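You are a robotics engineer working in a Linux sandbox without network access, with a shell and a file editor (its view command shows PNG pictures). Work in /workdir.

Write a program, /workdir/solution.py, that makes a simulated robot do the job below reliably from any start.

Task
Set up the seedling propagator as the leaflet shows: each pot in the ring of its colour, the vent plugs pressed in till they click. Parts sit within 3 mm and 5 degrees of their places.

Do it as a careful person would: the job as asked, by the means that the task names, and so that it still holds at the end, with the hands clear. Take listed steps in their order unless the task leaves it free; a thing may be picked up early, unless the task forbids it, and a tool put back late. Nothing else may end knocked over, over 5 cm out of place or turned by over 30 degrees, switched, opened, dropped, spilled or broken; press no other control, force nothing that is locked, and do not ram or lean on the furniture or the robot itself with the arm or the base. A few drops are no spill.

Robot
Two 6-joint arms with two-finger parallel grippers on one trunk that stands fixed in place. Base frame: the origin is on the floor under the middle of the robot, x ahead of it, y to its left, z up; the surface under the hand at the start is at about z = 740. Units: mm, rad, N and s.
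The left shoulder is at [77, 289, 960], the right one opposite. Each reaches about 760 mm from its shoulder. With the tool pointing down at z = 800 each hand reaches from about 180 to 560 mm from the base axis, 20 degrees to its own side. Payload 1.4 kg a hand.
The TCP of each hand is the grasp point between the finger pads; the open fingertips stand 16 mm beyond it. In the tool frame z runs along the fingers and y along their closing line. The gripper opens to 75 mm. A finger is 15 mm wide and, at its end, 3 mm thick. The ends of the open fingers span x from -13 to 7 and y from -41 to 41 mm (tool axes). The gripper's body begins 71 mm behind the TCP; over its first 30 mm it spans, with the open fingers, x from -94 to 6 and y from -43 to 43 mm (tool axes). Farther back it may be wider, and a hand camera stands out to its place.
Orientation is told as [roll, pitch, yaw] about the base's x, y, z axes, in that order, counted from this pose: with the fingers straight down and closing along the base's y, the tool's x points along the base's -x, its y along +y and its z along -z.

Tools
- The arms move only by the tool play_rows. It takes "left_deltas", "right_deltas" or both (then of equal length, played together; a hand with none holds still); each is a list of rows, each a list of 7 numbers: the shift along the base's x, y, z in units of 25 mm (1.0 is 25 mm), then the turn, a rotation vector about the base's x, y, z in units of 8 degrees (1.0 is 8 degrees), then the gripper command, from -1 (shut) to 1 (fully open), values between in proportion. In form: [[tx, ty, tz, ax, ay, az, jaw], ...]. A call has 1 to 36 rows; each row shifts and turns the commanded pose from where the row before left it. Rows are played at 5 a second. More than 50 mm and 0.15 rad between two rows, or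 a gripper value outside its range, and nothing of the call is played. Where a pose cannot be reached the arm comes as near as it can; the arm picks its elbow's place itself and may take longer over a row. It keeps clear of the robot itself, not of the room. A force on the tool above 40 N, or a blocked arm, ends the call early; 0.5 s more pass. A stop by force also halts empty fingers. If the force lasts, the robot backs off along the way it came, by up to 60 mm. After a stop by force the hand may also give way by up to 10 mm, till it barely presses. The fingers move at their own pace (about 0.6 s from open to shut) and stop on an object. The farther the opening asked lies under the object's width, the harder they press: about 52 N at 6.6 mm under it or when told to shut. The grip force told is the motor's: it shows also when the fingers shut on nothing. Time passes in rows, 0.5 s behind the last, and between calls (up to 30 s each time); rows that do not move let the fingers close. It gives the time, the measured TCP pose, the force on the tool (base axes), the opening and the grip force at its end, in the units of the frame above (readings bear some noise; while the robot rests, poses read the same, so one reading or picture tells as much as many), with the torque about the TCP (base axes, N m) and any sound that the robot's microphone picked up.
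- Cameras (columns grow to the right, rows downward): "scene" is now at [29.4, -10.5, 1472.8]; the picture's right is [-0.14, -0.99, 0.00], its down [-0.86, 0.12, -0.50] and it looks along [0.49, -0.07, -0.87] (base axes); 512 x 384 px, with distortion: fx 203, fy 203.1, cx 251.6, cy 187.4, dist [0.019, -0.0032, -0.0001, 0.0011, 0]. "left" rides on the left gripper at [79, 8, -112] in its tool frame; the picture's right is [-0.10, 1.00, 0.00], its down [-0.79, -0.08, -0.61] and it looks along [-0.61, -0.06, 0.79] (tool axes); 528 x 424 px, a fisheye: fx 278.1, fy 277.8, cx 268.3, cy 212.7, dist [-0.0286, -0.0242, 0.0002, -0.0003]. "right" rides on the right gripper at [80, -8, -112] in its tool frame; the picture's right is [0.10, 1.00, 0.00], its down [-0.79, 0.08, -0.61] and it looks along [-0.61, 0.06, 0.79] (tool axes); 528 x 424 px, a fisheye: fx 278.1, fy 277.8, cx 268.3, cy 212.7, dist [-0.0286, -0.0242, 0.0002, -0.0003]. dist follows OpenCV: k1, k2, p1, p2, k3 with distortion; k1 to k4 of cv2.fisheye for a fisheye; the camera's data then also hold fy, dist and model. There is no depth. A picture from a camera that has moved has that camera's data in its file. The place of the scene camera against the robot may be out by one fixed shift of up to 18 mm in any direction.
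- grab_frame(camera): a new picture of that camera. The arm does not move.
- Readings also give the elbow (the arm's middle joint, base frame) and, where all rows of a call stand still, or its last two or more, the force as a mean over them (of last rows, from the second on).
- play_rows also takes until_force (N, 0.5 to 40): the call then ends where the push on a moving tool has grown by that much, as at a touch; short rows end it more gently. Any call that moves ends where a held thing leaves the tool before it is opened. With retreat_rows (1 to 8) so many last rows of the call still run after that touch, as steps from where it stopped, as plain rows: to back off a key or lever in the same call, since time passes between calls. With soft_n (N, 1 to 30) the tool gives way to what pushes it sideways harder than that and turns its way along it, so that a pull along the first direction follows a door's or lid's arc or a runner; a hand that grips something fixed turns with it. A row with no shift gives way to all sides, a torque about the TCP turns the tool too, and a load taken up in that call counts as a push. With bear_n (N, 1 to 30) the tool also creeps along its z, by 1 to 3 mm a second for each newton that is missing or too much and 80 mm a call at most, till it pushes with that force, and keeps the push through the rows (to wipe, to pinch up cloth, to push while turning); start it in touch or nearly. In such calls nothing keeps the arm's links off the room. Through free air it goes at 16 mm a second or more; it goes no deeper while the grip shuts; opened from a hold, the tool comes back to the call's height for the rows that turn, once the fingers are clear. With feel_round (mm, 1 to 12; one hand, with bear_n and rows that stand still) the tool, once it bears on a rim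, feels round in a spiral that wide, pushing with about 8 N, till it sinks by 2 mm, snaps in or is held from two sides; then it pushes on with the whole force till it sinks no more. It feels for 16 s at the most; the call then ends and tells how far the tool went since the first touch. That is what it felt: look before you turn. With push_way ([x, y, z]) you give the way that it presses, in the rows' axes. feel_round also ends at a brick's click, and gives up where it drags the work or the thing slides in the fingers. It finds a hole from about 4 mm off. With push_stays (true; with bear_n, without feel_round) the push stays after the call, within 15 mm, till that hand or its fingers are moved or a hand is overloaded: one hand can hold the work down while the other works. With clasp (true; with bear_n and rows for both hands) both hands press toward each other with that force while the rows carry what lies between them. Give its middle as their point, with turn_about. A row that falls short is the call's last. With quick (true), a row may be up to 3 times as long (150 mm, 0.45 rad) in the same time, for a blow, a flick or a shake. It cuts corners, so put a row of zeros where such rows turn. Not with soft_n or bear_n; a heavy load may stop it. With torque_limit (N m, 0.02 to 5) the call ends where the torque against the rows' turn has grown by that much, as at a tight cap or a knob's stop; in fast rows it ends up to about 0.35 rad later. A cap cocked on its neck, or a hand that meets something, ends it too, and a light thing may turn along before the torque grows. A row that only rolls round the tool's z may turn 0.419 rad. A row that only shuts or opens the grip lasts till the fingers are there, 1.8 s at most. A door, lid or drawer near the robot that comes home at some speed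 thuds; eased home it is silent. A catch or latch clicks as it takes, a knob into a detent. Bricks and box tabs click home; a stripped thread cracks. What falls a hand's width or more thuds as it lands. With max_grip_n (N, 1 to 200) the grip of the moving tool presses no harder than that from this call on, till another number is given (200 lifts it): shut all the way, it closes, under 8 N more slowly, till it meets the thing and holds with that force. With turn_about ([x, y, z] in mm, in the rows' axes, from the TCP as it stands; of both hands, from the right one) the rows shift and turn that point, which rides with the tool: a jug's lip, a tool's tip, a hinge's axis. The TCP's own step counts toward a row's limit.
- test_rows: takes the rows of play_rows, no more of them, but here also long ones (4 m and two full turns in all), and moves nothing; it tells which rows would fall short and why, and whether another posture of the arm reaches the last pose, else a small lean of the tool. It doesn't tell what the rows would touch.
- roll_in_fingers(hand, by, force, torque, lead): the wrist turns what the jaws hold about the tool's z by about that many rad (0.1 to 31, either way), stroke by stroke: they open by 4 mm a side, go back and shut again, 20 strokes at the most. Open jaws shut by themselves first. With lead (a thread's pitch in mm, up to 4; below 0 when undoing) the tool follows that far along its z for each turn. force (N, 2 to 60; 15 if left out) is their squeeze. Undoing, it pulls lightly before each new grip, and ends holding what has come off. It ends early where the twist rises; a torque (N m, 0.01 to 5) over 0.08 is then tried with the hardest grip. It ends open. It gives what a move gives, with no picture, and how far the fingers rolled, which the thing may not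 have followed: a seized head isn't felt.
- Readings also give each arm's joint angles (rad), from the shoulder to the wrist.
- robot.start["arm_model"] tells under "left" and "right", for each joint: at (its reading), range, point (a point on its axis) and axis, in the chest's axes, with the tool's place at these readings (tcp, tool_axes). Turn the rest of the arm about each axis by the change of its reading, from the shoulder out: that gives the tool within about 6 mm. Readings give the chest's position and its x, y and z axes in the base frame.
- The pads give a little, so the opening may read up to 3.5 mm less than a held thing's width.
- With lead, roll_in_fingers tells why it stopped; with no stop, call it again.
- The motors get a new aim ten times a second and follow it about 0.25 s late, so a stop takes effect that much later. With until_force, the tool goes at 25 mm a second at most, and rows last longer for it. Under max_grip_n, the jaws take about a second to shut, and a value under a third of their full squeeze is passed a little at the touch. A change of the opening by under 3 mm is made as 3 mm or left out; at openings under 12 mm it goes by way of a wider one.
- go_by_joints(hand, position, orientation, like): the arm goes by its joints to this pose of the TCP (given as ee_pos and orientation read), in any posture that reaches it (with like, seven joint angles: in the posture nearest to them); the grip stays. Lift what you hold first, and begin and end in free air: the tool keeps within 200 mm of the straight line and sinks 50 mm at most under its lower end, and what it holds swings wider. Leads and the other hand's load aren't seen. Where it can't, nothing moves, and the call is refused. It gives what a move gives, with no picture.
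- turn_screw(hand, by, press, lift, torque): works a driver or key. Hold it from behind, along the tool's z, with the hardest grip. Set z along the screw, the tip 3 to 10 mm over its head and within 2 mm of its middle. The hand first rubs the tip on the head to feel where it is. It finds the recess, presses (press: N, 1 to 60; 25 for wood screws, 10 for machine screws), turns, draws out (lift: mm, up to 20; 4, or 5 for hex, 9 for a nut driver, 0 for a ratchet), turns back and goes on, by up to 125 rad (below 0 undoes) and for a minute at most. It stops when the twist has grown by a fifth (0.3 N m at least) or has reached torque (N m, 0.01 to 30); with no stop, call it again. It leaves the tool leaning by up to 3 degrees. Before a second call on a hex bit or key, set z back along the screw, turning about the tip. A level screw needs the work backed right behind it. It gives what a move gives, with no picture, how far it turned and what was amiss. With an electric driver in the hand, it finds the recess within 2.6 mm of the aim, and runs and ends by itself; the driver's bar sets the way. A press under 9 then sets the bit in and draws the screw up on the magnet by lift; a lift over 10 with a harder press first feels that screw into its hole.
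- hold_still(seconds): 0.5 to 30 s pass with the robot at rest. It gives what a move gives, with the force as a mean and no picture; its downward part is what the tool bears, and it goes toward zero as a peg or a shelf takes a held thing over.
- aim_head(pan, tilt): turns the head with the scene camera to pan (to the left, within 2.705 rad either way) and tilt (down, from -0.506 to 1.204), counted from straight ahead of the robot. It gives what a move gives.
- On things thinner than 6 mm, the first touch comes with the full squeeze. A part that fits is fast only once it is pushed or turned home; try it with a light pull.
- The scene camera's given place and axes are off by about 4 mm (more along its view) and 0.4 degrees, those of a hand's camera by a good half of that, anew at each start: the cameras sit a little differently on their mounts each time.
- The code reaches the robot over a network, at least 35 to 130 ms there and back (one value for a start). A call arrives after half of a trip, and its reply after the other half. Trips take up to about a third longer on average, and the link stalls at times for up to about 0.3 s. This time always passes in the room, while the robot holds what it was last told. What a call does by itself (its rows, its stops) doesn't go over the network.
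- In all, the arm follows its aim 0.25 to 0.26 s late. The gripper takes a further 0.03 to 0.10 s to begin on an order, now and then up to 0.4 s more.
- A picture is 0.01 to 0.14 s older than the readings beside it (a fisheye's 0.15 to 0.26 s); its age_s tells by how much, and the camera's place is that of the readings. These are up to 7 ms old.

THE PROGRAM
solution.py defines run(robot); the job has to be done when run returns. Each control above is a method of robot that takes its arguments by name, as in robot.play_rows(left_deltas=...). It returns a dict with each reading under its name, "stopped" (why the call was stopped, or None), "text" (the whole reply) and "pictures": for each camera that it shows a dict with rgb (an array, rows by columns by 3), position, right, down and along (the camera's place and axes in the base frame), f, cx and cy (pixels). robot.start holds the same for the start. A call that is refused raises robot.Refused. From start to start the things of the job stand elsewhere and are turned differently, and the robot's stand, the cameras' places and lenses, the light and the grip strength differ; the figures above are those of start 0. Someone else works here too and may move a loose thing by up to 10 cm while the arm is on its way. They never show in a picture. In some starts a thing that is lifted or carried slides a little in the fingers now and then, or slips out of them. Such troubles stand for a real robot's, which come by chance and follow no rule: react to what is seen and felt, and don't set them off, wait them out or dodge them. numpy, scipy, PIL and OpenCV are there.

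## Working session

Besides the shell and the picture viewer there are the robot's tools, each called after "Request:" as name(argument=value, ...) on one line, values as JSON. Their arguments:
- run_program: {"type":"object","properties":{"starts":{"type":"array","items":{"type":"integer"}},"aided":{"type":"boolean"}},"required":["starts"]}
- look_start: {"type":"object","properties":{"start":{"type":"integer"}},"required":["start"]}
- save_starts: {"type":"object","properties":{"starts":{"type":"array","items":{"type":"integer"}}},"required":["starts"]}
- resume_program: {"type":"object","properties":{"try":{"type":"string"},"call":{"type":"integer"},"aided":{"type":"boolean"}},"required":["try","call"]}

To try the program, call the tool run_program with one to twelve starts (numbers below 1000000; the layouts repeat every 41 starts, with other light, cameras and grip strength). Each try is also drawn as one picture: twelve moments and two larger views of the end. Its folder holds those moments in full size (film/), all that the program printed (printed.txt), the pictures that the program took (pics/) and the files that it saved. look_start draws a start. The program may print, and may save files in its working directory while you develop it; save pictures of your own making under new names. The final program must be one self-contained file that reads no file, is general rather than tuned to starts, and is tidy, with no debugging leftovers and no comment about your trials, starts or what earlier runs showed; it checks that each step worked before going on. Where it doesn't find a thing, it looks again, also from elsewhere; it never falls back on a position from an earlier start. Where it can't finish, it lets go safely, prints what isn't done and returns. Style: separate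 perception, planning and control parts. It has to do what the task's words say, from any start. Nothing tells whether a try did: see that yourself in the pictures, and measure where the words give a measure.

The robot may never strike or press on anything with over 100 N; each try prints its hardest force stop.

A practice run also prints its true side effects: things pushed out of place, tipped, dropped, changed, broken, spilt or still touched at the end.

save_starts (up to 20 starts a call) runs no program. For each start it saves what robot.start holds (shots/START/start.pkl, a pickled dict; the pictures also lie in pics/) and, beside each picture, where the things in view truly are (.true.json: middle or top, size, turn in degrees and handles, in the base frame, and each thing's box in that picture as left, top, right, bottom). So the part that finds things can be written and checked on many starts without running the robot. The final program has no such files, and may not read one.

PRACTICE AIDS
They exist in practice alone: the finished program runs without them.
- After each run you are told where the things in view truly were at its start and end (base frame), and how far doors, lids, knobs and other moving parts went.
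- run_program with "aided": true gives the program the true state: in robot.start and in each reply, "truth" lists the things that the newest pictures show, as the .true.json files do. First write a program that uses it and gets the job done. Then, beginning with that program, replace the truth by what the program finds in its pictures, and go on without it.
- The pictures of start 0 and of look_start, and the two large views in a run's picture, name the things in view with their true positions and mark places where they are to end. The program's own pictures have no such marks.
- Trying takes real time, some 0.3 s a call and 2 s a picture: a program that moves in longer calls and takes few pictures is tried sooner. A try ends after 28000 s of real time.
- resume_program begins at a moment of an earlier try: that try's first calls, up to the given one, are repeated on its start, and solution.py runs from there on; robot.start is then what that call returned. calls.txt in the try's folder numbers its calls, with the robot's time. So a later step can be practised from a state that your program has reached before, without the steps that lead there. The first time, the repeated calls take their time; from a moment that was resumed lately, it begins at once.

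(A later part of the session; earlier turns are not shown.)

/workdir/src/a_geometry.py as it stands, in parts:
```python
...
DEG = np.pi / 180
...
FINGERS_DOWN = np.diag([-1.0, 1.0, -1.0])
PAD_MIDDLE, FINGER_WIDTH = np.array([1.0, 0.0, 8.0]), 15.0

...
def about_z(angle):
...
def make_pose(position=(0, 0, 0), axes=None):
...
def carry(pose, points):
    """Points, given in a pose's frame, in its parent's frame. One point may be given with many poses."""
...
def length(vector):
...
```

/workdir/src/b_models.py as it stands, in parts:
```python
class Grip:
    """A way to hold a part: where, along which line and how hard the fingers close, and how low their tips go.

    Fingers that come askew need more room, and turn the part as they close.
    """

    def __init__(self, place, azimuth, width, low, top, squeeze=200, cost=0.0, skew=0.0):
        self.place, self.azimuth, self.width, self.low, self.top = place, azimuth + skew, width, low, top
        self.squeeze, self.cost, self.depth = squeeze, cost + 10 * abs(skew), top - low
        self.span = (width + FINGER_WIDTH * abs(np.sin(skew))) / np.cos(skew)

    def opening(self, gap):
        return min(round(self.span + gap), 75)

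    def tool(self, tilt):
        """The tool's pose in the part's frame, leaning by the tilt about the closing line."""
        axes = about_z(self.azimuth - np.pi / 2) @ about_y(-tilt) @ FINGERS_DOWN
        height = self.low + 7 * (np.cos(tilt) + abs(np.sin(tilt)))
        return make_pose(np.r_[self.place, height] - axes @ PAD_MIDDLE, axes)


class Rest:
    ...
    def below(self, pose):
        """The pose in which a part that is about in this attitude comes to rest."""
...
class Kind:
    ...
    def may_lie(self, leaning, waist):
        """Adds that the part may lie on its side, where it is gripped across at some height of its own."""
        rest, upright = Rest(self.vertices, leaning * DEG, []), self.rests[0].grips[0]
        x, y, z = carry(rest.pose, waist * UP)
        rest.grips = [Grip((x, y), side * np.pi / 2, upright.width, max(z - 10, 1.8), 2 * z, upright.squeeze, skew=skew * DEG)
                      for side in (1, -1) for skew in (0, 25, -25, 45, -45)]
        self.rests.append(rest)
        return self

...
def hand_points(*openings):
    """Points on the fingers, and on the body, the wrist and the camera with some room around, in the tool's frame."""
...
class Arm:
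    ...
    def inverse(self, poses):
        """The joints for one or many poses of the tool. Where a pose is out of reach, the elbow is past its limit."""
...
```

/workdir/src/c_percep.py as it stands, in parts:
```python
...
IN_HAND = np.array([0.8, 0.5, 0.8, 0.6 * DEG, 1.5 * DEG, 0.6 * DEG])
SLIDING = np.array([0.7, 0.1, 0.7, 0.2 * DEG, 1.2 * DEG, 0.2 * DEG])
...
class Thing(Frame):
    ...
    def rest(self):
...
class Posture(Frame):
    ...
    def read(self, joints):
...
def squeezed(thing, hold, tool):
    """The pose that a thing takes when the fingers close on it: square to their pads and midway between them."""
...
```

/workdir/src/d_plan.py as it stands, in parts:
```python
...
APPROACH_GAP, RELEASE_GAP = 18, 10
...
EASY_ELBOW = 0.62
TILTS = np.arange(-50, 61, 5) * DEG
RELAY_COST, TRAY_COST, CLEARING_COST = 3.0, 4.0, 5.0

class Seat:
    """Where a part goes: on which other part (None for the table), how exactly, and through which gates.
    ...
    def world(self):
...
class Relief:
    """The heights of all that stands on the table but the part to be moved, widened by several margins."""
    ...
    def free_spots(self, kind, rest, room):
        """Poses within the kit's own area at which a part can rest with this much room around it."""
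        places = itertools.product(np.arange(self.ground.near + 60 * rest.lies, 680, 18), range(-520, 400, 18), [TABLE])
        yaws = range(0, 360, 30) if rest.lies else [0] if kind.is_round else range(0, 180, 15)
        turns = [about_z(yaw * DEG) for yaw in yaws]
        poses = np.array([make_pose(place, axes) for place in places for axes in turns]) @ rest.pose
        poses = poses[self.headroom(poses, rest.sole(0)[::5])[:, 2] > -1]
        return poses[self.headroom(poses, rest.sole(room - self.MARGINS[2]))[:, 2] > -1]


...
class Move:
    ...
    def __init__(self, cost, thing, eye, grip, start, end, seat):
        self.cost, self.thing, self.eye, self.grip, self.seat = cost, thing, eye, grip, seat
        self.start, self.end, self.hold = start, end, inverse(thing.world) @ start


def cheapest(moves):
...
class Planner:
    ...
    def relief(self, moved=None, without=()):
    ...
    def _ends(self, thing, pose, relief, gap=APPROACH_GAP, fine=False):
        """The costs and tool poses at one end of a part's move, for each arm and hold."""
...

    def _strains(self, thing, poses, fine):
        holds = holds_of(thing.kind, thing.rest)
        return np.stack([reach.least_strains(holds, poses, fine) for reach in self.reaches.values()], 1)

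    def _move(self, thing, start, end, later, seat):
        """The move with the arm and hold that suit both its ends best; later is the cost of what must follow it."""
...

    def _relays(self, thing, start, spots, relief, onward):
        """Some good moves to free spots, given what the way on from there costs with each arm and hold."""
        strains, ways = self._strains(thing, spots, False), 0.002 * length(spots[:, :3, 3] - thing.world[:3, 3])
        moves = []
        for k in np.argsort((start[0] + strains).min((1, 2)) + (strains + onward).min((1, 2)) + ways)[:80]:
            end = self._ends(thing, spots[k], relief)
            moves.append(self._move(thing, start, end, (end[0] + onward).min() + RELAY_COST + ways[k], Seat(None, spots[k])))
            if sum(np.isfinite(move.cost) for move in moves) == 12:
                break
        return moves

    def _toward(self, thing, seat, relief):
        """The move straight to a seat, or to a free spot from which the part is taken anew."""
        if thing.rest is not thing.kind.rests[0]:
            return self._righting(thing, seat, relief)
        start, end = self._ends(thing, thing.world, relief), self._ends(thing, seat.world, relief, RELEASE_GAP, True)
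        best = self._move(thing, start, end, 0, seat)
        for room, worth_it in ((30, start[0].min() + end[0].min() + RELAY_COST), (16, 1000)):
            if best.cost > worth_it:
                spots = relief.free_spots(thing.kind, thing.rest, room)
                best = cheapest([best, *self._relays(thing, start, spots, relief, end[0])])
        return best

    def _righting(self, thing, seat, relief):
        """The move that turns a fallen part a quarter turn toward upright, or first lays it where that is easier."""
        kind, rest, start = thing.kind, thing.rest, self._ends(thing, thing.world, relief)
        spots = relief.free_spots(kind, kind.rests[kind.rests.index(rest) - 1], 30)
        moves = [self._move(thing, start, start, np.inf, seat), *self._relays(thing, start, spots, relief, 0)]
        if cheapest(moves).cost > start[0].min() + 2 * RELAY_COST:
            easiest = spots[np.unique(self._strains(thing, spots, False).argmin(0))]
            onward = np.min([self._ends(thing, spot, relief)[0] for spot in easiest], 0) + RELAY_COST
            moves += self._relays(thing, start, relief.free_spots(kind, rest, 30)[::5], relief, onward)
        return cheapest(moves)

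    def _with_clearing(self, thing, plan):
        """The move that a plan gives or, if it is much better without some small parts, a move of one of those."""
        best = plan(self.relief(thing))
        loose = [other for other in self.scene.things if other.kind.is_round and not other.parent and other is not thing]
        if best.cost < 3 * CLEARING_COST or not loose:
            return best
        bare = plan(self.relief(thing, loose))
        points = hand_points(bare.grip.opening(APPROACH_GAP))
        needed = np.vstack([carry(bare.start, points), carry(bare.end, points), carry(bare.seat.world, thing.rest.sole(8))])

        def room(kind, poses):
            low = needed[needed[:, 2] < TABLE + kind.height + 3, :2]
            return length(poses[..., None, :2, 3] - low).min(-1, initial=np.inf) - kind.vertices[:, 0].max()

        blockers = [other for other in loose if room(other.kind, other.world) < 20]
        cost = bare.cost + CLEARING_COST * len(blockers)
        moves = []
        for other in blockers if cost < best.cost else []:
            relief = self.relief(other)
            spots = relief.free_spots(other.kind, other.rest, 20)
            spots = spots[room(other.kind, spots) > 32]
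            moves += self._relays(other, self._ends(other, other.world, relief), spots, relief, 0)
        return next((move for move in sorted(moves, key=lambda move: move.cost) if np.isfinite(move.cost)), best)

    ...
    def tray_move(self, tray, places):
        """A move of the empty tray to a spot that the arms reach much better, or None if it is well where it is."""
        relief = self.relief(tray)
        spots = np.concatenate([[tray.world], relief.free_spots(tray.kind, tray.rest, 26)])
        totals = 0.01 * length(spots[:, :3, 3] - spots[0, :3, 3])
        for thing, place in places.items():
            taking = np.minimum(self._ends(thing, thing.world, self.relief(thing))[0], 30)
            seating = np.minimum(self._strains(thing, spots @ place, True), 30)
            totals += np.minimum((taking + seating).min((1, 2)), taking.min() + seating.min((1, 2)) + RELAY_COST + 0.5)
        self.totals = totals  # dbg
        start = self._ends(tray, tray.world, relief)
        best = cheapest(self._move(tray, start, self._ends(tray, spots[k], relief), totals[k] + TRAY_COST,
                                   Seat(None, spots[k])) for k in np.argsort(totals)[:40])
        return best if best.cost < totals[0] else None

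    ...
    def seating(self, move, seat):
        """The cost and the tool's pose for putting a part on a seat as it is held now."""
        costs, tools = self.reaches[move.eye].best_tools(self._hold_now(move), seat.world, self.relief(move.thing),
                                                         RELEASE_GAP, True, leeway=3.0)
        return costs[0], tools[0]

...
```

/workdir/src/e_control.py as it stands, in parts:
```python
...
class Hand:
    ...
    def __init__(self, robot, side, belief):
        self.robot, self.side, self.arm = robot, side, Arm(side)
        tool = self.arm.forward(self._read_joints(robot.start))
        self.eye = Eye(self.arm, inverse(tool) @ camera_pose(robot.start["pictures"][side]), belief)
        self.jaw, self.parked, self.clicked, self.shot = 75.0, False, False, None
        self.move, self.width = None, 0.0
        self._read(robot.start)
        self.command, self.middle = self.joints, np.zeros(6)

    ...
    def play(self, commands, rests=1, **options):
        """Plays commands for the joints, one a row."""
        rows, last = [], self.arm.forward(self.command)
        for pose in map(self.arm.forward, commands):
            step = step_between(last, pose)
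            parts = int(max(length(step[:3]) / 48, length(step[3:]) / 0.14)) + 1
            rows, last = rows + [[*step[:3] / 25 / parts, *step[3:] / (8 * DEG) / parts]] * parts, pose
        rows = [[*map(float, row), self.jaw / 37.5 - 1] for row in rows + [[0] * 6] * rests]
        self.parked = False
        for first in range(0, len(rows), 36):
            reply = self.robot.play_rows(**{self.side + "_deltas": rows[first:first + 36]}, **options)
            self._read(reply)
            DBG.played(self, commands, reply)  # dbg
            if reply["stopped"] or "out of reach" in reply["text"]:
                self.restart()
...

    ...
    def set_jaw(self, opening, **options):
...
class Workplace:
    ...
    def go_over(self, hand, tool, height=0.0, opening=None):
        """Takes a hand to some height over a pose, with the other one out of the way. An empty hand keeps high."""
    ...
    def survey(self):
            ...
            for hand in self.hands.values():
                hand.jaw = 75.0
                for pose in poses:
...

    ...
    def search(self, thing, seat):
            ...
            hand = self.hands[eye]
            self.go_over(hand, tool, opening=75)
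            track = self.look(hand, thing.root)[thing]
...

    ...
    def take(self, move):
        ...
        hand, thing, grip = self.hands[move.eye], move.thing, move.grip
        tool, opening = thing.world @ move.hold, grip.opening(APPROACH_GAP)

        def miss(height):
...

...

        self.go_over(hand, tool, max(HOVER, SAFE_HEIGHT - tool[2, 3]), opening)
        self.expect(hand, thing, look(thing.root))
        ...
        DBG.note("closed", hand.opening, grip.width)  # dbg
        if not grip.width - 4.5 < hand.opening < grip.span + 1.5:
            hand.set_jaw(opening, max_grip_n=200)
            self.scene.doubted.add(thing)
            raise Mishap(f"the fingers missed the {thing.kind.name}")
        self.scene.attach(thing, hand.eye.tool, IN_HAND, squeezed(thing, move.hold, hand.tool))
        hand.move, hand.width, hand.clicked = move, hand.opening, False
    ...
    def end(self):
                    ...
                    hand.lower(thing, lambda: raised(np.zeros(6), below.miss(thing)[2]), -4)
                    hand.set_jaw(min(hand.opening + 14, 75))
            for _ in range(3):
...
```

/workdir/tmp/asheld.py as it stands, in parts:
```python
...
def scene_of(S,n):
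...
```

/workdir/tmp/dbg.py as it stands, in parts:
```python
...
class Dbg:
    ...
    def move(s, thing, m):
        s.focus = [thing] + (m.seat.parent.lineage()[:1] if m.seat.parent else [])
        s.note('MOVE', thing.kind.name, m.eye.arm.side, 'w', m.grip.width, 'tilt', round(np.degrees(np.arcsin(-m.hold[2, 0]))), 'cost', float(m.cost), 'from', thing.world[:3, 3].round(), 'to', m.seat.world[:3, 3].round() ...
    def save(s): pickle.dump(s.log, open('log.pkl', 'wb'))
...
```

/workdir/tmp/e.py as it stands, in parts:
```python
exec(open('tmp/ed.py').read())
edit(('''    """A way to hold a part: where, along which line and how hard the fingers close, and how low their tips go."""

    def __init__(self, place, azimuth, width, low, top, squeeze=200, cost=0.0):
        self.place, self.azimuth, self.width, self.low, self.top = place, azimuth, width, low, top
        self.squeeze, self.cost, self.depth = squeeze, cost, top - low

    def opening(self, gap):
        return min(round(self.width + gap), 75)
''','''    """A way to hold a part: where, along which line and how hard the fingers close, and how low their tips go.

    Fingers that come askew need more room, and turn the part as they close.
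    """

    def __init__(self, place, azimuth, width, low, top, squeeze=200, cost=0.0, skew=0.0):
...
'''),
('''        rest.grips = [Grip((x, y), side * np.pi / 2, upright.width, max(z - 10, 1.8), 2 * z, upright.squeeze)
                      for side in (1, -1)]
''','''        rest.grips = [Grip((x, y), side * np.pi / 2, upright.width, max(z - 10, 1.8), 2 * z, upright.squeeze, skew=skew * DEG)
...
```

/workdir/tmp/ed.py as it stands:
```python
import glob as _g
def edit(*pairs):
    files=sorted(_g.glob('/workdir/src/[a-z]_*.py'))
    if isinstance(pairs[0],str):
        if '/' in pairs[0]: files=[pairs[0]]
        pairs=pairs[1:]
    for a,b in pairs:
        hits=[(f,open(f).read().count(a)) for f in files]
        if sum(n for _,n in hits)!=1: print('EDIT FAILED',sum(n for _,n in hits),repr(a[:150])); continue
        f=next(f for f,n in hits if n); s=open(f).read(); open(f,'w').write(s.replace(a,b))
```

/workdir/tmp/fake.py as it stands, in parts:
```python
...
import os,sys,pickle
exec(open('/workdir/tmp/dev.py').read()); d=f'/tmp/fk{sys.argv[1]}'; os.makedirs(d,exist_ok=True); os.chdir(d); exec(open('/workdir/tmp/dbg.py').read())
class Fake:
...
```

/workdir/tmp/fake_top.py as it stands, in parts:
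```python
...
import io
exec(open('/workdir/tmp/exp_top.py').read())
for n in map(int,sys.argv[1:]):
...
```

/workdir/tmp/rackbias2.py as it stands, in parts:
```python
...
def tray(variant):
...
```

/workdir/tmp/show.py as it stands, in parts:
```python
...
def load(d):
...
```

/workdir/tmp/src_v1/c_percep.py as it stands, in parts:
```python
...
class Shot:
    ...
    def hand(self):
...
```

Request:
run_program(starts=[10,16,12], aided=true)

```text
start 10: the program ran to its end; ended at 594 s after 290 calls; force stops 0; side effects: none; picture: runs/031_start10/film.png
truly, at the start (base frame, mm): green water tray middle [493.0, -34.0, 757.0], turned 79.0 degrees; grey pot rack middle [453.0, -261.0, 762.0], turned 98.0 degrees; clear dome middle [438.0, 306.0, 790.0], turned 139.0 degrees; orange seedling pot middle [248.0, -41.0, 774.0], turned 44.0 degrees; white seedling pot middle [284.0, -169.0, 773.0], turned 90.0 degrees; blue seedling pot middle [218.0, -205.0, 774.0], turned 35.0 degrees; yellow seedling pot middle [329.0, -102.0, 773.0], turned -173.0 degrees; black gauge tube middle [403.0, 130.0, 762.0], turned 61.0 degrees; orange float middle [343.0, 136.0, 773.0], turned 115.0 degrees; red vent plug middle [207.0, 120.0, 750.0], turned -111.0 degrees; red vent plug middle [239.0, 283.0, 750.0], turned 167.0 degrees; sealed seedling dish middle [295.0, 470.0, 748.0], turned 90.0 degrees; moss brick middle [415.0, 470.0, 748.0], turned -2.0 degrees; propagator leaflet middle [746.0, 10.0, 873.0], turned -90.0 degrees
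truly, at the end (base frame, mm): green water tray middle [493.0, -33.0, 757.0], turned 79.0 degrees; grey pot rack middle [494.0, -33.0, 766.0], turned 79.0 degrees; clear dome middle [438.0, 306.0, 790.0], turned 139.0 degrees; orange seedling pot middle [355.0, 13.0, 761.0], turned -132.0 degrees; white seedling pot middle [470.0, 144.0, 761.0], turned 123.0 degrees; blue seedling pot middle [218.0, -205.0, 774.0], turned 35.0 degrees; yellow seedling pot middle [329.0, -102.0, 773.0], turned -173.0 degrees; black gauge tube middle [303.0, 248.0, 751.0], turned 1.0 degrees; orange float middle [350.0, 146.0, 773.0], turned 115.0 degrees; red vent plug middle [385.0, 96.0, 754.0], turned -28.0 degrees; red vent plug middle [239.0, 283.0, 750.0], turned 167.0 degrees; sealed seedling dish middle [295.0, 470.0, 748.0], turned 90.0 degrees; white seedling box right front ear middle [267.0, 563.0, 741.0], turned to -0.0 degrees (shut 90.0, open 0.0); moss brick middle [415.0, 470.0, 748.0], turned -2.0 degrees; white seedling box right side middle [356.0, 563.0, 741.0], turned to 0.0 degrees (shut 90.0, open 0.0); white seedling box inner wall middle [221.0, 670.0, 741.0], turned to 0.0 degrees (shut 90.0, open 0.0)
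truly, parts that move: white seedling box right front ear turns from 90 (shut) to 0 (open) degrees: -0 at the start, -0 to -0 on the way, -0 at the end; white seedling box right side turns from 90 (shut) to 0 (open) degrees: 0 at the start, 0 to 0 on the way, 0 at the end; white seedling box inner wall turns from 90 (shut) to 0 (open) degrees: 0 at the start, 0 to 0 on the way, 0 at the end; white seedling box right back ear turns from 90 (shut) to 0 (open) degrees: 0 at the start, 0 to 0 on the way, 0 at the end; white seedling box right lid wing turns from 90 (shut) to 0 (open) degrees: 0 at the start, 0 to 0 on the way, 0 at the end
Trying again: the rack is not where it was.
Stopped: there is no way to bring the tube to its place. Not in place: tube, float, yellow pot, white pot, blue pot, orange pot, dome, plug, plug.

start 16: the program ran to its end; ended at 607 s after 313 calls; force stops 0; side effects: none; picture: runs/031_start16/film.png
truly, at the start (base frame, mm): green water tray middle [401.0, -156.0, 757.0], turned -90.0 degrees; grey pot rack middle [575.0, -302.0, 762.0], turned -177.0 degrees; clear dome middle [570.0, 215.0, 790.0], turned 88.0 degrees; orange seedling pot middle [481.0, -417.0, 774.0], turned 73.0 degrees; white seedling pot middle [335.0, -341.0, 773.0], turned 109.0 degrees; blue seedling pot middle [284.0, -217.0, 774.0], turned 78.0 degrees; yellow seedling pot middle [583.0, -86.0, 773.0], turned -159.0 degrees; black gauge tube middle [262.0, -117.0, 762.0], turned -44.0 degrees; orange float middle [334.0, 68.0, 773.0], turned 117.0 degrees; red vent plug middle [259.0, 184.0, 750.0], turned 111.0 degrees; red vent plug middle [419.0, 71.0, 750.0], turned -36.0 degrees; sealed seedling dish middle [345.0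, 370.0, 748.0], turned 90.0 degrees; moss brick middle [465.0, 370.0, 748.0], turned -2.0 degrees; white seedling box right front ear middle [317.0, 463.0, 741.0], turned to -0.0 degrees (shut 90.0, open 0.0); white seedling box right side middle [406.0, 463.0, 741.0], turned to 0.0 degrees (shut 90.0, open 0.0); white seedling box right back ear middle [493.0, 463.0, 741.0], turned to 0.0 degrees (shut 90.0, open 0.0)
truly, at the end (base frame, mm): green water tray middle [376.0, -126.0, 757.0], turned -135.0 degrees; grey pot rack middle [375.0, -126.0, 766.0], turned -135.0 degrees; clear dome middle [570.0, 215.0, 790.0], turned 88.0 degrees; orange seedling pot middle [481.0, -417.0, 774.0], turned 73.0 degrees; white seedling pot middle [358.0, -351.0, 761.0], turned 172.0 degrees; blue seedling pot middle [358.0, 213.0, 760.0], turned -19.0 degrees; yellow seedling pot middle [583.0, -86.0, 773.0], turned -159.0 degrees; black gauge tube middle [507.0, 44.0, 751.0], turned -11.0 degrees; orange float middle [373.0, 131.0, 747.0], turned 119.0 degrees; red vent plug middle [259.0, 184.0, 750.0], turned 111.0 degrees; red vent plug middle [464.0, 131.0, 754.0], turned 91.0 degrees; white seedling box right front ear middle [317.0, 463.0, 741.0], turned to -0.0 degrees (shut 90.0, open 0.0); sealed seedling dish middle [345.0, 370.0, 748.0], turned 90.0 degrees; white seedling box inner wall middle [272.0, 570.0, 741.0], turned to 0.0 degrees (shut 90.0, open 0.0); white seedling box wall top middle [295.0, 570.0, 741.0], turned to -0.0 degrees (shut 90.0, open 0.0); white seedling box front wall middle [319.0, 570.0, 741.0], turned to -0.0 degrees (shut 90.0, open 0.0)
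truly, parts that move: white seedling box right front ear turns from 90 (shut) to 0 (open) degrees: -0 at the start, -0 to -0 on the way, -0 at the end; white seedling box right side turns from 90 (shut) to 0 (open) degrees: 0 at the start, 0 to 0 on the way, 0 at the end; white seedling box right back ear turns from 90 (shut) to 0 (open) degrees: 0 at the start, 0 to 0 on the way, 0 at the end; white seedling box inner wall turns from 90 (shut) to 0 (open) degrees: 0 at the start, 0 to 0 on the way, 0 at the end; white seedling box wall top turns from 90 (shut) to 0 (open) degrees: -0 at the start, -0 to -0 on the way, -0 at the end; white seedling box front wall turns from 90 (shut) to 0 (open) degrees: -0 at the start, -0 to -0 on the way, -0 at the end; white seedling box right lid wing turns from 90 (shut) to 0 (open) degrees: 0 at the start, 0 to 0 on the way, 0 at the end
Trying again: the tube rests otherwise than it seemed to.
Stopped: there is no way to bring the tube to its place. Not in place: tube, float, yellow pot, white pot, blue pot, orange pot, dome, plug, plug.

start 12: the program ran to its end; ended at 525 s after 243 calls; force stops 0; side effects: none; picture: runs/031_start12/film.png
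truly, at the start (base frame, mm): green water tray middle [407.0, -199.0, 757.0], turned -105.0 degrees; grey pot rack middle [419.0, -578.0, 762.0], turned -113.0 degrees; clear dome middle [468.0, 84.0, 790.0], turned 107.0 degrees; orange seedling pot middle [359.0, -382.0, 774.0], turned -44.0 degrees; white seedling pot middle [245.0, -58.0, 773.0], turned 175.0 degrees; blue seedling pot middle [286.0, -361.0, 774.0], turned 3.0 degrees; yellow seedling pot middle [669.0, -478.0, 773.0], turned -84.0 degrees; black gauge tube middle [323.0, 162.0, 762.0], turned -37.0 degrees; orange float middle [347.0, 43.0, 773.0], turned 85.0 degrees; red vent plug middle [542.0, -78.0, 750.0], turned 37.0 degrees; red vent plug middle [268.0, -116.0, 750.0], turned -165.0 degrees; sealed seedling dish middle [345.0, 270.0, 748.0], turned 90.0 degrees; moss brick middle [465.0, 270.0, 748.0], turned -2.0 degrees; white seedling box right front ear middle [317.0, 363.0, 741.0], turned to -0.0 degrees (shut 90.0, open 0.0); white seedling box right side middle [406.0, 363.0, 741.0], turned to 0.0 degrees (shut 90.0, open 0.0)
truly, at the end (base frame, mm): green water tray middle [406.0, -200.0, 757.0], turned -105.0 degrees; grey pot rack middle [406.0, -199.0, 766.0], turned -105.0 degrees; clear dome middle [468.0, 84.0, 790.0], turned 107.0 degrees; orange seedling pot middle [479.0, -410.0, 760.0], turned -40.0 degrees; white seedling pot middle [337.0, 15.0, 761.0], turned 34.0 degrees; blue seedling pot middle [286.0, -361.0, 774.0], turned 3.0 degrees; yellow seedling pot middle [669.0, -478.0, 773.0], turned -84.0 degrees; black gauge tube middle [381.0, -458.0, 751.0], turned 111.0 degrees; orange float middle [623.0, -383.0, 747.0], turned -150.0 degrees; red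 vent plug middle [354.0, -357.0, 750.0], turned -35.0 degrees; red vent plug middle [268.0, -116.0, 750.0], turned -165.0 degrees; white seedling box inner wall middle [272.0, 470.0, 741.0], turned to 0.0 degrees (shut 90.0, open 0.0); white seedling box wall top middle [295.0, 470.0, 741.0], turned to -0.0 degrees (shut 90.0, open 0.0); white seedling box front wall middle [319.0, 470.0, 741.0], turned to -0.0 degrees (shut 90.0, open 0.0); white seedling box right front ear middle [317.0, 363.0, 741.0], turned to -0.0 degrees (shut 90.0, open 0.0); white seedling box left front ear middle [317.0, 577.0, 741.0], turned to -0.0 degrees (shut 90.0, open 0.0)
truly, parts that move: white seedling box right front ear turns from 90 (shut) to 0 (open) degrees: -0 at the start, -0 to -0 on the way, -0 at the end; white seedling box right side turns from 90 (shut) to 0 (open) degrees: 0 at the start, 0 to 0 on the way, 0 at the end; white seedling box inner wall turns from 90 (shut) to 0 (open) degrees: 0 at the start, 0 to 0 on the way, 0 at the end; white seedling box wall top turns from 90 (shut) to 0 (open) degrees: -0 at the start, -0 to -0 on the way, -0 at the end; white seedling box front wall turns from 90 (shut) to 0 (open) degrees: -0 at the start, -0 to -0 on the way, -0 at the end; white seedling box left front ear turns from 90 (shut) to 0 (open) degrees: -0 at the start, -0 to -0 on the way, -0 at the end; white seedling box right back ear turns from 90 (shut) to 0 (open) degrees: 0 at the start, 0 to 0 on the way, 0 at the end; white seedling box back wall turns from 90 (shut) to 0 (open) degrees: -0 at the start, -0 to -0 on the way, -0 at the end
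Trying again: the tube cannot be put down as it is held.
Stopped: there is no room to set the tube down. Not in place: tube, float, yellow pot, white pot, blue pot, orange pot, dome, plug, plug.
```

```bash
cd /workdir && export OMP_NUM_THREADS=1 OPENBLAS_NUM_THREADS=1 && python tmp/sum.py 031 | cut -c1-250; tail -22 runs/031_start12/dbg.txt | cut -c1-200 | head -16; cat tmp/cover.py
```

```text
031_start10 
    59 float r12/-45(3.4) [laying the float cannot be put down as it is held] r1.68 
   130 tube r22/-35(4.9) r17.4 
   171 orange pot l42/-50(1.1) r12.4 
   227 white pot r42/-40(2.4) r16.1 
   280 plug r28/-40(5.7) r16.7 S:orange RF58/1.00/t81 S:white reloc S:tube RF38/1.00/t90 
   374 rack r7/10(0.2) AGAIN [the rack is not where it was] S:rack reloc 
   396 rack r7/20(0.4) ..... d1.4 r1.71 ok 
   464 tube l22/-65(5.2) r2.69 
   528 tube l22/44(5.0) r4.67 TRACEBACK END 593.7
031_start12 
    61 float r12/-40(4.8) r16.3 
   133 tube r22/55(4.1) r15.9 
   184 orange pot r42/45(3.3) r17.8 
   235 white pot l42/-45(2.3) r15.7 
   298 plug r28/50(4.3) r16.0 S:orange reloc S:float RF59/0.98/t90 S:plug reloc S:white RF61/0.92/t81 S:tube reloc 
   398 rack r7/15(0.1) .... d1.55 r1.42 ok 
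   471 tube r22/-44(5.7) [the tube cannot be put down as it is held] TRACEBACK END 525.1
031_start16 
    59 float l12/-50(2.7) r15.8 
   126 tube l22/60(5.7) r15.6 
   177 blue pot r42/-40(3.2) r19.0 
   231 white pot r42/45(3.0) r16.3 
   278 plug l28/-40(4.3) r15.8 S:blue reloc S:float reloc S:tube reloc 
   351 tray r10/10(11.0)> r2.15 
   402 rack r26/15(3.3)> r1.92 
   442 rack r7/15(0.2) .... d1.11 r1.2 S:white RF59/0.94/t80 ok 
   514 tube l22/55(6.3) RF85/0.81/t90 [the tube rests otherwise than it seemed to] 
   535 tube l22/43(5.3) r8.91 TRACEBACK END 607.0
 494.9    refit 42/0.80/t91 42/0.80/t91 False
 494.9 seating [-0.42, 0.53, 2.11, 0.41, 1.4, -1.4]
 494.9 MISHAP the tube cannot be put down as it is held
 496.9 Traceback (most recent call last):
  File "solution.py", line 2171, in run
    job.run()
    ~~~~~~~^^
  File "solution.py", line 2085, in run
    self.place.empty_hands()
    ~~~~~~~~~~~~~~~~~~~~~~^^
  File "solution.py", line 2038, in empty_hands
    raise Unfinished(f"there is no room to set the {thing.kind.name} down")
<run_path>.Unfinished: there is no room to set the tube down

 506.5    lower 22.7 [  0.    0.  -23.3][0. 0. 0.] [ 2.1 -0.6 -0.5]
 508.0    lower 19.2 [  0.    0.  -18.3][0. 0. 0.] [0.5 0.1 0.9]
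exec(open('/workdir/tmp/asheld.py').read().split("if 'asheld'")[0])
S=load('runs/029_start70'); sc,pl,eyes,T=scene_of(S,20)
rel=Relief(pl.ground,[],None); 
for name in sys.argv[1:]:
  k=KINDS[name]; rest=k.rests[1]; H=holds_of(k,rest); print(name)
  for x,y in [(190,-380),(205,-380),(220,-380),(200,-100),(230,-100),(560,-300),(620,-300),(680,-300),(600,0),(660,0)]:
    out=[]
    for a in range(0,360,30):
        p=make_pose([x,y,TABLE],about_z(a*DEG))@rest.pose; p=shifted(p,(np.r_[x,y,0]-carry(p,k.hull.centre*[1,1,0.7]))*[1,1,0]); th=Thing(k,pose=p)
        c,_=pl._ends(th,p,Relief(pl.ground,[],th)); i=np.unravel_index(np.argmin(c),c.shape); g=H.grips[i[1]]
        out.append(f"{c.min():4.1f}{' ' if g.span==g.width else '*' if g.cost<5 else '#'}")
    print(x,y,*out)
```

```bash
cd /workdir && for a in "031_start10 463 600" "031_start12 470 496" "031_start16 534 610"; do set -- $a; echo == $1; awk -v a=$2 -v b=$3 '$1>=a && $1<=b' runs/$1/dbg.txt | grep -v "lower\|refit.*False\|TEXT\|File\|Trace" | sed 's/ rack .*//; s/ BAD.*//' | cut -c1-150; done; sed -n 1,20p tmp/asheld.py
```

```text
== 031_start10
 463.6   #71 m3
 463.6 released [-0.8 -0.1  0.6][-0.2 -0.3 -0.1] fault 1.71
 463.6 DONE rack
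 463.6 MOVE tube left w 22 tilt -65 cost 5.15 from [307. 231. 751.] to [319. 236. 751.] span 31 cpu 61
 486.0   #72 m3 tube 50/1.00 e[-0.7  6.8 -0.1]t90.0/90
 491.1   #73 m2 tube 68/1.00 e[-0.9  6.9 -0.1]t90.0/90
 493.9   #74 m1 tube 76/0.87 e[-0.9  6.7 -0.1]t90.0/90
 496.8 grasp miss [0.7 0.3 0.3][ 0.1 -0.1  0.1]
 498.5 closed 21.1 22
 498.5   #75 m3 tube 51/0.69 e[-0.1  8.4  1.5]t88.4/89
 500.3   #76 m1 tube 45/0.76 e[0.4 8.7 2.9]t88.7/89
 517.9   #77 m3 tube 42/0.77 e[-1.4  6.3  2.4]t90.2/87
 523.4   #78 m4 tube 46/0.72 e[-1.  6.  2.]t89.8/88
 528.0   #79 m3 tube 65/1.00 e[-0.8  7.2  1. ]t90.3/90
 528.0 released [-2.3  0.8 -1.2][-0.2  0.1  0.2] fault 2.69
 528.0 MOVE tube left w 22 tilt 44 cost 5.0 from [321. 235. 752.] to [301. 272. 751.] span 46 cpu 68
 545.2   #80 m3 tube 51/1.00 e[-1.5  8.   0.7]t90.3/90
 550.4   #81 m2 tube 73/1.00 e[-1.5  8.   0.2]t90.4/90
 555.4   #82 m3 tube 86/1.00 e[-1.3  8.   0. ]t90.4/90
 555.4 grasp miss [-0.7 -0.2 -0.5][-0.7 -0.8 -0.3]
 557.3 closed 20.5 22
 557.3   #83 m1 tube 63/0.50 e[ 0.5 -0.8 -2.5]t91.9/89
 559.2   #84 m1 tube 66/0.76 e[-1.1  2.4 -6.2]t95.4/90
 564.4   #85 m1 tube 66/0.78 e[-1.9  2.1 -4.7]t91.0/95
 573.6   #86 m7 tube 66/0.86 e[-1.5  3.1 -4.4]t88.7/96
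 578.1   #87 m3 tube 73/1.00 e[-1.1  6.3 -1.1]t89.5/90
 578.1 released [-0.6 -4.3  1.1][ 0.5 -0.  -0.9] fault 4.67
 593.7 END cpu 77 pics 87
== 031_start12
 471.2   #68 m3
 471.2 released [ 1.2 -0.4 -0. ][ 0.1 -0.2  0.1] fault 1.42
 471.2 DONE rack
 471.2 MOVE tube right w 22 tilt -44 cost 5.7 from [ 372. -442.  751.] to [ 387. -412.  751.] span 46 cpu 61
 483.7   #69 m2 tube 49/1.00 e[-1.9 -5.9 -0.1]t90.0/90
 487.1   #70 m1 tube 68/0.99 e[-1.8 -5.9 -0.1]t90.0/90
 489.4   #71 m1 tube 76/0.84 e[-1.8 -5.9 -0.1]t90.0/90
 491.5 grasp miss [-0.2 -0.4 -0.6][-0.2 -0.4  0. ]
 492.9 closed 20.9 22
 492.9   #72 m2 tube 45/0.56 e[-8.6 -8.4  2.2]t86.9/92
 494.9   #73 m1 tube 41/0.69 e[-5.9 -8.   4.8]t88.2/92
 494.9 seating [-0.42, 0.53, 2.11, 0.41, 1.4, -1.4]
 494.9 MISHAP the tube cannot be put down as it is held
== 031_start16
 535.3   #85 m1 tube 74/0.76 e[ 1.   0.6 -0.1]t90.0/90
 535.3    refit 74/0.75/t90 85/0.81/t90 True
 535.3 MISHAP the tube rests otherwise than it seemed to
 535.3 MOVE tube left w 22 tilt 43 cost 5.34 from [547.  59. 751.] to [509.  56. 751.] span 46 cpu 75
 553.5   #86 m3 tube 52/1.00 e[ 1.9  1.2 -0.1]t90.0/90
 560.8   #87 m3 tube 75/1.00 e[ 1.9  1.3 -0.1]t90.0/90
 563.5   #88 m1 tube 84/0.98 e[ 2.   1.2 -0.1]t90.0/90
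 567.2 grasp miss [-0.3  0.6  0.3][0.1 0.2 0. ]
 568.6 closed 21.8 22
 568.6   #89 m3 tube 71/0.35 e[-4.  -6.8 -0.9]t89.8/90
 570.9   #90 m1 tube 73/0.34 e[-4.1 -6.6 -1.2]t89.7/90
 576.9   #91 m1 tube 69/0.32 e[-1.8 -7.9  0.4]t90.1/90
 586.4   #92 m7 tube 70/0.35 e[-0.9 -7.7 -0.4]t90.2/90
 591.5   #93 m3 tube 72/0.92 e[ 0.2 -2.9 -1.4]t89.8/90
 591.5 released [-2.  -6.8  1.4][0.2 0.  9.7] fault 8.91
 607.0 END cpu 83 pics 93
__name__='x'
exec(open('/workdir/tmp/show.py').read())
import types
def scene_of(S,n):
    s=S[n]; things=[Thing(KINDS[name],pose=T) for name,T,*_ in s['things']]
    sc=Scene(things); sc.lost.clear(); eyes=[]
    for side in('left','right'):
        eyes.append(Eye(Arm(side),inverse(s['tool'])@s['cam'],sc.belief))
    pl=Planner(sc,eyes,[]); first=S[min(k for k in S if 'things' in S[k])]
    pl.ground=Ground([Thing(KINDS[name],pose=T) for name,T,*_ in first['things']],[])
    return sc,pl,eyes,{t.kind.name:t for t in things}
if 'asheld' in sys.argv[0]:
    S=load('runs/023_start12'); sc,pl,eyes,T=scene_of(S,86)
    pot=T['yellow pot']; seat=Seat(T['rack'],make_pose([*RINGS['yellow'],0]))
    hold=Holds(pot.kind,[(pot.kind.grips[0],inverse(pot.world)@S[86]['tool'])])
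    R=pl.reaches[eyes[1]]; tools,costs=R.strains(hold,seat.world,True); rel=pl.relief(pot)
    print(costs); print(rel.headroom(tools[0],hand_points(52)).T)
    print({n:t.world[:3,3] for n,t in T.items()})
```

```bash
cd /workdir && export OMP_NUM_THREADS=1 OPENBLAS_NUM_THREADS=1 && python - <<'EOF'
exec(open('tmp/ed.py').read())
edit(('''    """A way to hold a part: where, along which line and how hard the fingers close, and how low their tips go.

    Fingers that come askew need more room, and turn the part as they close.
    """

    def __init__(self, place, azimuth, width, low, top, squeeze=200, cost=0.0, skew=0.0):
        self.place, self.azimuth, self.width, self.low, self.top = place, azimuth + skew, width, low, top
        self.squeeze, self.cost, self.depth = squeeze, cost + 10 * abs(skew), top - low
        self.span = (width + FINGER_WIDTH * abs(np.sin(skew))) / np.cos(skew)

    def opening(self, gap):
        return min(round(self.span + gap), 75)
''','''    """A way to hold a part: where, along which line and how hard the fingers close, and how low their tips go."""

    def __init__(self, place, azimuth, width, low, top, squeeze=200, cost=0.0):
        self.place, self.azimuth, self.width, self.low, self.top = place, azimuth, width, low, top
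        self.squeeze, self.cost, self.depth = squeeze, cost, top - low

    def opening(self, gap):
        return min(round(self.width + gap), WIDEST)

    def extra_gap(self, skew):
        """How much wider the part is for fingers that come askew."""
        return (self.width + FINGER_WIDTH * abs(np.sin(skew))) / np.cos(skew) - self.width
'''),
('''PAD_MIDDLE, FINGER_WIDTH = np.array([1.0, 0.0, 8.0]), 15.0''','''PAD_MIDDLE, FINGER_WIDTH, WIDEST = np.array([1.0, 0.0, 8.0]), 15.0, 75'''),
('''        rest.grips = [Grip((x, y), side * np.pi / 2, upright.width, max(z - 10, 1.8), 2 * z, upright.squeeze, skew=skew * DEG)
                      for side in (1, -1) for skew in (0, 25, -25, 45, -45)]''','''        rest.grips = [Grip((x, y), side * np.pi / 2, upright.width, max(z - 10, 1.8), 2 * z, upright.squeeze)
                      for side in (1, -1)]'''),
('''TILTS = np.arange(-50, 61, 5) * DEG''','''TILTS, SKEWS = np.arange(-50, 61, 5) * DEG, np.array([25, -25, 45, -45]) * DEG'''),
('''        self.start, self.end, self.hold = start, end, inverse(thing.world) @ start
''','''        self.start, self.hold, self.end = start, inverse(thing.world) @ start, end
        self.skew = np.arcsin(min(abs(self.hold[2, 1]), 0.8))
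        self.opening = grip.opening(APPROACH_GAP + grip.extra_gap(self.skew))
'''),
('''    def _strains(self, thing, poses, fine):''','''    def _start(self, thing, relief):
        """The costs and tool poses for taking a part. One that lies may be met askew; it turns as the fingers close."""
        costs, tools = self._ends(thing, thing.world, relief)
        grip = thing.rest.grips[0]
        pivot = make_pose(carry(thing.world @ inverse(thing.rest.pose), [*grip.place, 0]))
        for skew in (skew for skew in SKEWS if thing.rest.lies and grip.opening(12 + grip.extra_gap(skew)) < WIDEST):
            pose = pivot @ make_pose(axes=about_z(skew)) @ inverse(pivot) @ thing.world
            other_costs, other_tools = self._ends(thing, pose, relief, APPROACH_GAP + grip.extra_gap(skew))
            better = other_costs + SKEW_COST * abs(skew) < costs
            costs[better], tools[better] = other_costs[better] + SKEW_COST * abs(skew), other_tools[better]
        return costs, tools

    def _strains(self, thing, poses, fine):'''),
('''RELAY_COST, TRAY_COST, CLEARING_COST = 3.0, 4.0, 5.0''','''RELAY_COST, TRAY_COST, CLEARING_COST, SKEW_COST = 3.0, 4.0, 5.0, 10.0'''),
('''        start, end = self._ends(thing, thing.world, relief), self._ends(thing, seat.world''','''        start, end = self._start(thing, relief), self._ends(thing, seat.world'''),
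('''thing.kind, thing.rest, self._ends(thing, thing.world, relief)''','''thing.kind, thing.rest, self._start(thing, relief)'''),
('''self._relays(other, self._ends(other, other.world, relief), spots''','''self._relays(other, self._start(other, relief), spots'''),
('''taking = np.minimum(self._ends(thing, thing.world, self.relief(thing))[0], 30)''','''taking = np.minimum(self._start(thing, self.relief(thing))[0], 30)'''),
('''start = self._ends(tray, tray.world, relief)''','''start = self._start(tray, relief)'''),
('''hand_points(bare.grip.opening(APPROACH_GAP))''','''hand_points(bare.opening)'''),
('''RELEASE_GAP, True, leeway=3.0)''','''RELEASE_GAP, True, leeway=3 if seat.parent else 9)'''),
('''        tool, opening = thing.world @ move.hold, grip.opening(APPROACH_GAP)
''','''        tool = thing.world @ move.hold
'''),
('''SAFE_HEIGHT - tool[2, 3]), opening)''','''SAFE_HEIGHT - tool[2, 3]), move.opening)'''),
('''        if not grip.width - 4.5 < hand.opening < grip.span + 1.5:
            hand.set_jaw(opening, max_grip_n=200)''','''        if not -4.5 < hand.opening - grip.width < 1.5 + 3 * move.skew:
            hand.set_jaw(move.opening, max_grip_n=200)'''),
('''hand.eye.tool, IN_HAND, squeezed(''','''hand.eye.tool, IN_HAND + 6 * move.skew * SLIDING, squeezed('''),
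('''self.jaw, self.parked, self.clicked, self.shot = 75.0,''','''self.jaw, self.parked, self.clicked, self.shot = WIDEST,'''),
('''self.jaw / 37.5 - 1]''','''2 * self.jaw / WIDEST - 1]'''),
('''hand.jaw = 75.0''','''hand.jaw = WIDEST'''),
('''self.go_over(hand, tool, opening=75)''','''self.go_over(hand, tool, opening=WIDEST)'''),
('''min(hand.opening + 14, 75)''','''min(hand.opening + 14, WIDEST)'''),
)
s=open('tmp/dbg.py').read().replace("'span', round(m.grip.span)","'skew', round(m.skew / DEG)"); open('tmp/dbg.py','w').write(s)
open('tmp/exp_skew.py','w').write(open('tmp/exp_top.py').read()+'\nSKEW_COST=-1.0\n')
s=open('tmp/cover.py').read()
s=s.replace("c,_=pl._ends(th,p,Relief(pl.ground,[],th)); i=np.unravel_index(np.argmin(c),c.shape); g=H.grips[i[1]]","c,tl=pl._start(th,Relief(pl.ground,[],th)); i=np.unravel_index(np.argmin(c),c.shape); sk=abs((inverse(p)@tl[i])[2,1])").replace("' ' if g.span==g.width else '*' if g.cost<5 else '#'","' ' if sk<0.1 else '*' if sk<0.5 else '#'")
open('tmp/cover.py','w').write(s)
EOF
cat > tmp/replan.py <<'EOF'
# usage: replan.py run shot name : plans the move of a thing in the logged scene
exec(open('/workdir/tmp/asheld.py').read().split("if 'asheld'")[0])
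S=load('runs/'+sys.argv[1]); sc,pl,eyes,T=scene_of(S,int(sys.argv[2])); th=T[sys.argv[3]]
for t in sc.parts:
    if t.kind.is_round and length(t.world[:2,3]-T['tray'].world[:2,3])>70: t.pose=t.rest.below(t.pose)
print({t.kind.name:t.world[:3,3].round() for t in sc.parts})
t0=time.time(); m=pl.move(th,Seat(T['rack'],np.eye(4))); print(m.cost,m.thing.kind.name,m.eye.arm.side,m.skew,m.seat.world[:3,3],m.seat.world[:3,2],time.time()-t0, 'start',pl._start(th,pl.relief(th))[0].min())
EOF
python tmp/replan.py 031_start10 87 tube; python tmp/replan.py 031_start16 93 tube; python tmp/replan.py 031_start12 68 tube
```

```text
{'tray': array([493., -28., 740.]), 'rack': array([495., -28., 744.]), 'dome': array([434., 313., 740.]), 'yellow pot': array([328., -97., 740.]), 'blue pot': array([ 219., -202.,  740.]), 'orange pot': array([374., -10., 755.]), 'float': array([349., 152., 740.]), 'plug': array([237., 289., 740.]), 'white pot': array([502., 158., 755.]), 'tube': array([302., 276., 751.])}
7.99088919176571 tube left 1.1857230828650507e-18 [301.   272.   750.88] [-0. -1.  0.] 1.4037930965423584 start 0.06797806613344252
{'tray': array([ 377., -128.,  740.]), 'rack': array([ 376., -129.,  744.]), 'dome': array([570., 214., 740.]), 'yellow pot': array([585., -88., 740.]), 'blue pot': array([387., 231., 755.]), 'orange pot': array([ 484., -420.,  740.]), 'float': array([402., 145., 747.]), 'plug': array([259., 183., 740.]), 'white pot': array([ 347., -381.,  755.]), 'tube': array([511.,  63., 751.])}
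8.145214017250499 tube left 9.615852341257968e-18 [508.02  38.   750.88] [-0. -1.  0.] 1.348572015762329 start 0.0860777154359424
{'tray': array([ 405., -204.,  740.]), 'rack': array([ 404., -204.,  744.]), 'dome': array([464.,  79., 740.]), 'yellow pot': array([ 667., -484.,  740.]), 'blue pot': array([ 284., -367.,  740.]), 'orange pot': array([ 459., -443.,  755.]), 'float': array([ 638., -417.,  747.]), 'plug': array([ 265., -121.,  740.]), 'white pot': array([350., -18., 755.]), 'tube': array([ 372., -442.,  751.])}
7.096321280646421 tube right 1.7121586815879725e-17 [ 380.06 -430.    740.  ] [0. 0. 1.] 1.0399410724639893 start 0.08254315869066511
```

```bash
cd /workdir && export OMP_NUM_THREADS=1 OPENBLAS_NUM_THREADS=1 && cat >> tmp/replan.py <<'EOF'
for k in range(4):
    print(' now',th.world[:3,3].round(),th.world[:3,2].round(1)); m=pl.move(th,Seat(T['rack'],np.eye(4)))
    print('  ',round(m.cost,1),m.thing.kind.name,m.eye.arm.side,round(m.skew/DEG),m.seat.world[:3,3].round(),m.seat.world[:3,2].round(1))
    if m.seat.parent or not np.isfinite(m.cost): break
    m.thing.pose=m.seat.world
EOF
python tmp/replan.py 031_start10 87 tube | tail -n +3; python tmp/replan.py 031_start16 93 tube| tail -n +3; cat tmp/fake_lie.py | sed -n '/^def _obs/,$p' | tail -32
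```

```text
 now [302. 276. 751.] [ 0. -1.  0.]
   8.0 tube left 0 [301. 272. 751.] [-0. -1.  0.]
 now [301. 272. 751.] [-0. -1.  0.]
   8.0 tube left 0 [301. 272. 751.] [-0. -1.  0.]
 now [301. 272. 751.] [-0. -1.  0.]
   8.0 tube left 0 [301. 272. 751.] [-0. -1.  0.]
 now [301. 272. 751.] [-0. -1.  0.]
   8.0 tube left 0 [301. 272. 751.] [-0. -1.  0.]
 now [511.  63. 751.] [-0.2 -1.   0. ]
   8.1 tube left 0 [508.  38. 751.] [-0. -1.  0.]
 now [508.  38. 751.] [-0. -1.  0.]
   6.1 tube right 0 [502.  20. 740.] [0. 0. 1.]
 now [502.  20. 740.] [0. 0. 1.]
   0.5 tube left 0 [ 376. -129.  744.] [0. 0. 1.]
```

```bash
cd /workdir && export OMP_NUM_THREADS=1 OPENBLAS_NUM_THREADS=1 && python - <<'EOF'
s=open('src/d_plan.py').read()
a=s.index('    def _relays('); b=s.index('    def _with_clearing(')
s=s[:a]+'''    def _relay(self, thing, start, spots, relief, onward):
        """The best move to one of some free spots, given what the way on from there costs with each arm and hold."""
        strains = self._strains(thing, spots, False)
        tolls = RELAY_COST + 0.002 * length(spots[:, :3, 3] - thing.world[:3, 3])
        bounds = (start[0] + strains).min((1, 2)) + (strains + onward).min((1, 2)) + tolls
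        best = self._move(thing, start, start, np.inf, Seat(None, thing.world))
        for k in np.argsort(bounds)[:400]:
            if bounds[k] + 0.3 >= best.cost:
                break
            end = self._ends(thing, spots[k], relief)
            later = (end[0] + onward).min() + tolls[k]
            best = cheapest([best, self._move(thing, start, end, later, Seat(None, spots[k]))])
        return best

    def _toward(self, thing, seat, relief):
        """The move straight to a seat, or to a free spot from which the part is taken anew."""
        start = self._start(thing, relief)
        if thing.rest is not thing.kind.rests[0]:
            best = self._righting(thing, start, relief, 30)
            return best if np.isfinite(best.cost) else self._righting(thing, start, relief, 16)
        end = self._ends(thing, seat.world, relief, RELEASE_GAP, True)
        best = self._move(thing, start, end, 0, seat)
        for room, worth_it in ((30, start[0].min() + end[0].min() + RELAY_COST), (16, 1000)):
            if best.cost > worth_it:
                spots = relief.free_spots(thing.kind, thing.rest, room)
                best = cheapest([best, self._relay(thing, start, spots, relief, end[0])])
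        return best

    def _righting(self, thing, start, relief, room):
        """The move that turns a fallen part a quarter turn toward upright, or first lays it where that is easier."""
        kind, rest = thing.kind, thing.rest
        spots = relief.free_spots(kind, kind.rests[kind.rests.index(rest) - 1], room)
        best = self._relay(thing, start, spots, relief, 0)
        if best.cost > start[0].min() + 2 * RELAY_COST and len(spots):
            easiest = spots[np.unique(self._strains(thing, spots, False).argmin(0))]
            onward = np.min([self._ends(thing, spot, relief)[0] for spot in easiest], 0) + RELAY_COST
            best = cheapest([best, self._relay(thing, start, relief.free_spots(kind, rest, room), relief, onward)])
        return best

'''+s[b:]
open('src/d_plan.py','w').write(s)
exec(open('tmp/ed.py').read())
edit(('''            moves += self._relays(other, self._start(other, relief), spots, relief, 0)
        return next((move for move in sorted(moves, key=lambda move: move.cost) if np.isfinite(move.cost)), best)''',
'''            moves.append(self._relay(other, self._start(other, relief), spots, relief, 0))
        return cheapest(moves) if any(np.isfinite(move.cost) for move in moves) else best'''),
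('''        poses = np.array([make_pose(place, axes) for place in places for axes in turns]) @ rest.pose
''','''        poses = np.array([make_pose(place, axes) for place in places for axes in turns])[::5 if rest.lies else 1] @ rest.pose
'''))
EOF
python tmp/replan.py 031_start10 87 tube | tail -n +2; python tmp/replan.py 031_start16 93 tube| tail -n +2; sed -n '/^def _obs/,$p' tmp/fake_lie.py | tail -32;  cat tmp/fake_lie.py | tail -20
```

```text
6.15435492934457 tube right 1.2022951512554706e-16 [ 295. -160.  740.] [0. 0. 1.] 2.7641584873199463 start 0.06797806613344252
 now [302. 276. 751.] [ 0. -1.  0.]
   6.2 tube right 0 [ 295. -160.  740.] [0. 0. 1.]
 now [ 295. -160.  740.] [0. 0. 1.]
   0.3 tube right 0 [495. -28. 744.] [-0.  0.  1.]
8.204213239134674 tube left 9.615852341257968e-18 [490.02  74.   750.88] [-0.5  -0.87  0.  ] 4.039380311965942 start 0.0860777154359424
 now [511.  63. 751.] [-0.2 -1.   0. ]
   8.2 tube left 0 [490.  74. 751.] [-0.5 -0.9  0. ]
 now [490.  74. 751.] [-0.5 -0.9  0. ]
   6.2 tube right 0 [ 520. -160.  740.] [0. 0. 1.]
 now [ 520. -160.  740.] [0. 0. 1.]
   0.3 tube right 0 [ 376. -129.  744.] [0. 0. 1.]
# planner on lying parts, perception stubbed: START seed
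import sys; args=sys.argv[1:]; sys.argv=sys.argv[:1]+['lie']
src=open('/workdir/tmp/fake.py').read(); exec(src[:src.index('import io')])
import io
_sv=Scene.survey
def sv(self,shots,least=0):
    _sv(self,shots)
    for t in self.parts:
        if t.kind.name in('float','tube','plug','blue pot'):
            k=1 if t.kind.name!='plug' or rng.random()<.5 else 2
            p=make_pose(t.world[:3,3],about_z(rng.uniform(0,6.3)))@t.kind.rests[k].pose
            t.pose=shifted(p,(t.world[:3,3]-carry(p,t.kind.hull.centre))*[1,1,0])
            OUT.append(f'[{t.kind.name[:2]}{k} {t.pose[:2,3].round()} {np.degrees(np.arctan2(*t.pose[1::-1,2])).round()}]')
Scene.survey=sv
for n in map(int,args):
    rng=np.random.default_rng(n); R=Fake(n); t0=time.time(); OUT=[]; b=io.StringIO()
    with contextlib.redirect_stdout(b): run(R)
    print(n,'cpu',round(time.time()-t0),*OUT,*[l for l in b.getvalue().splitlines() if not l.startswith(('leaflet','The prop'))],flush=True)
```

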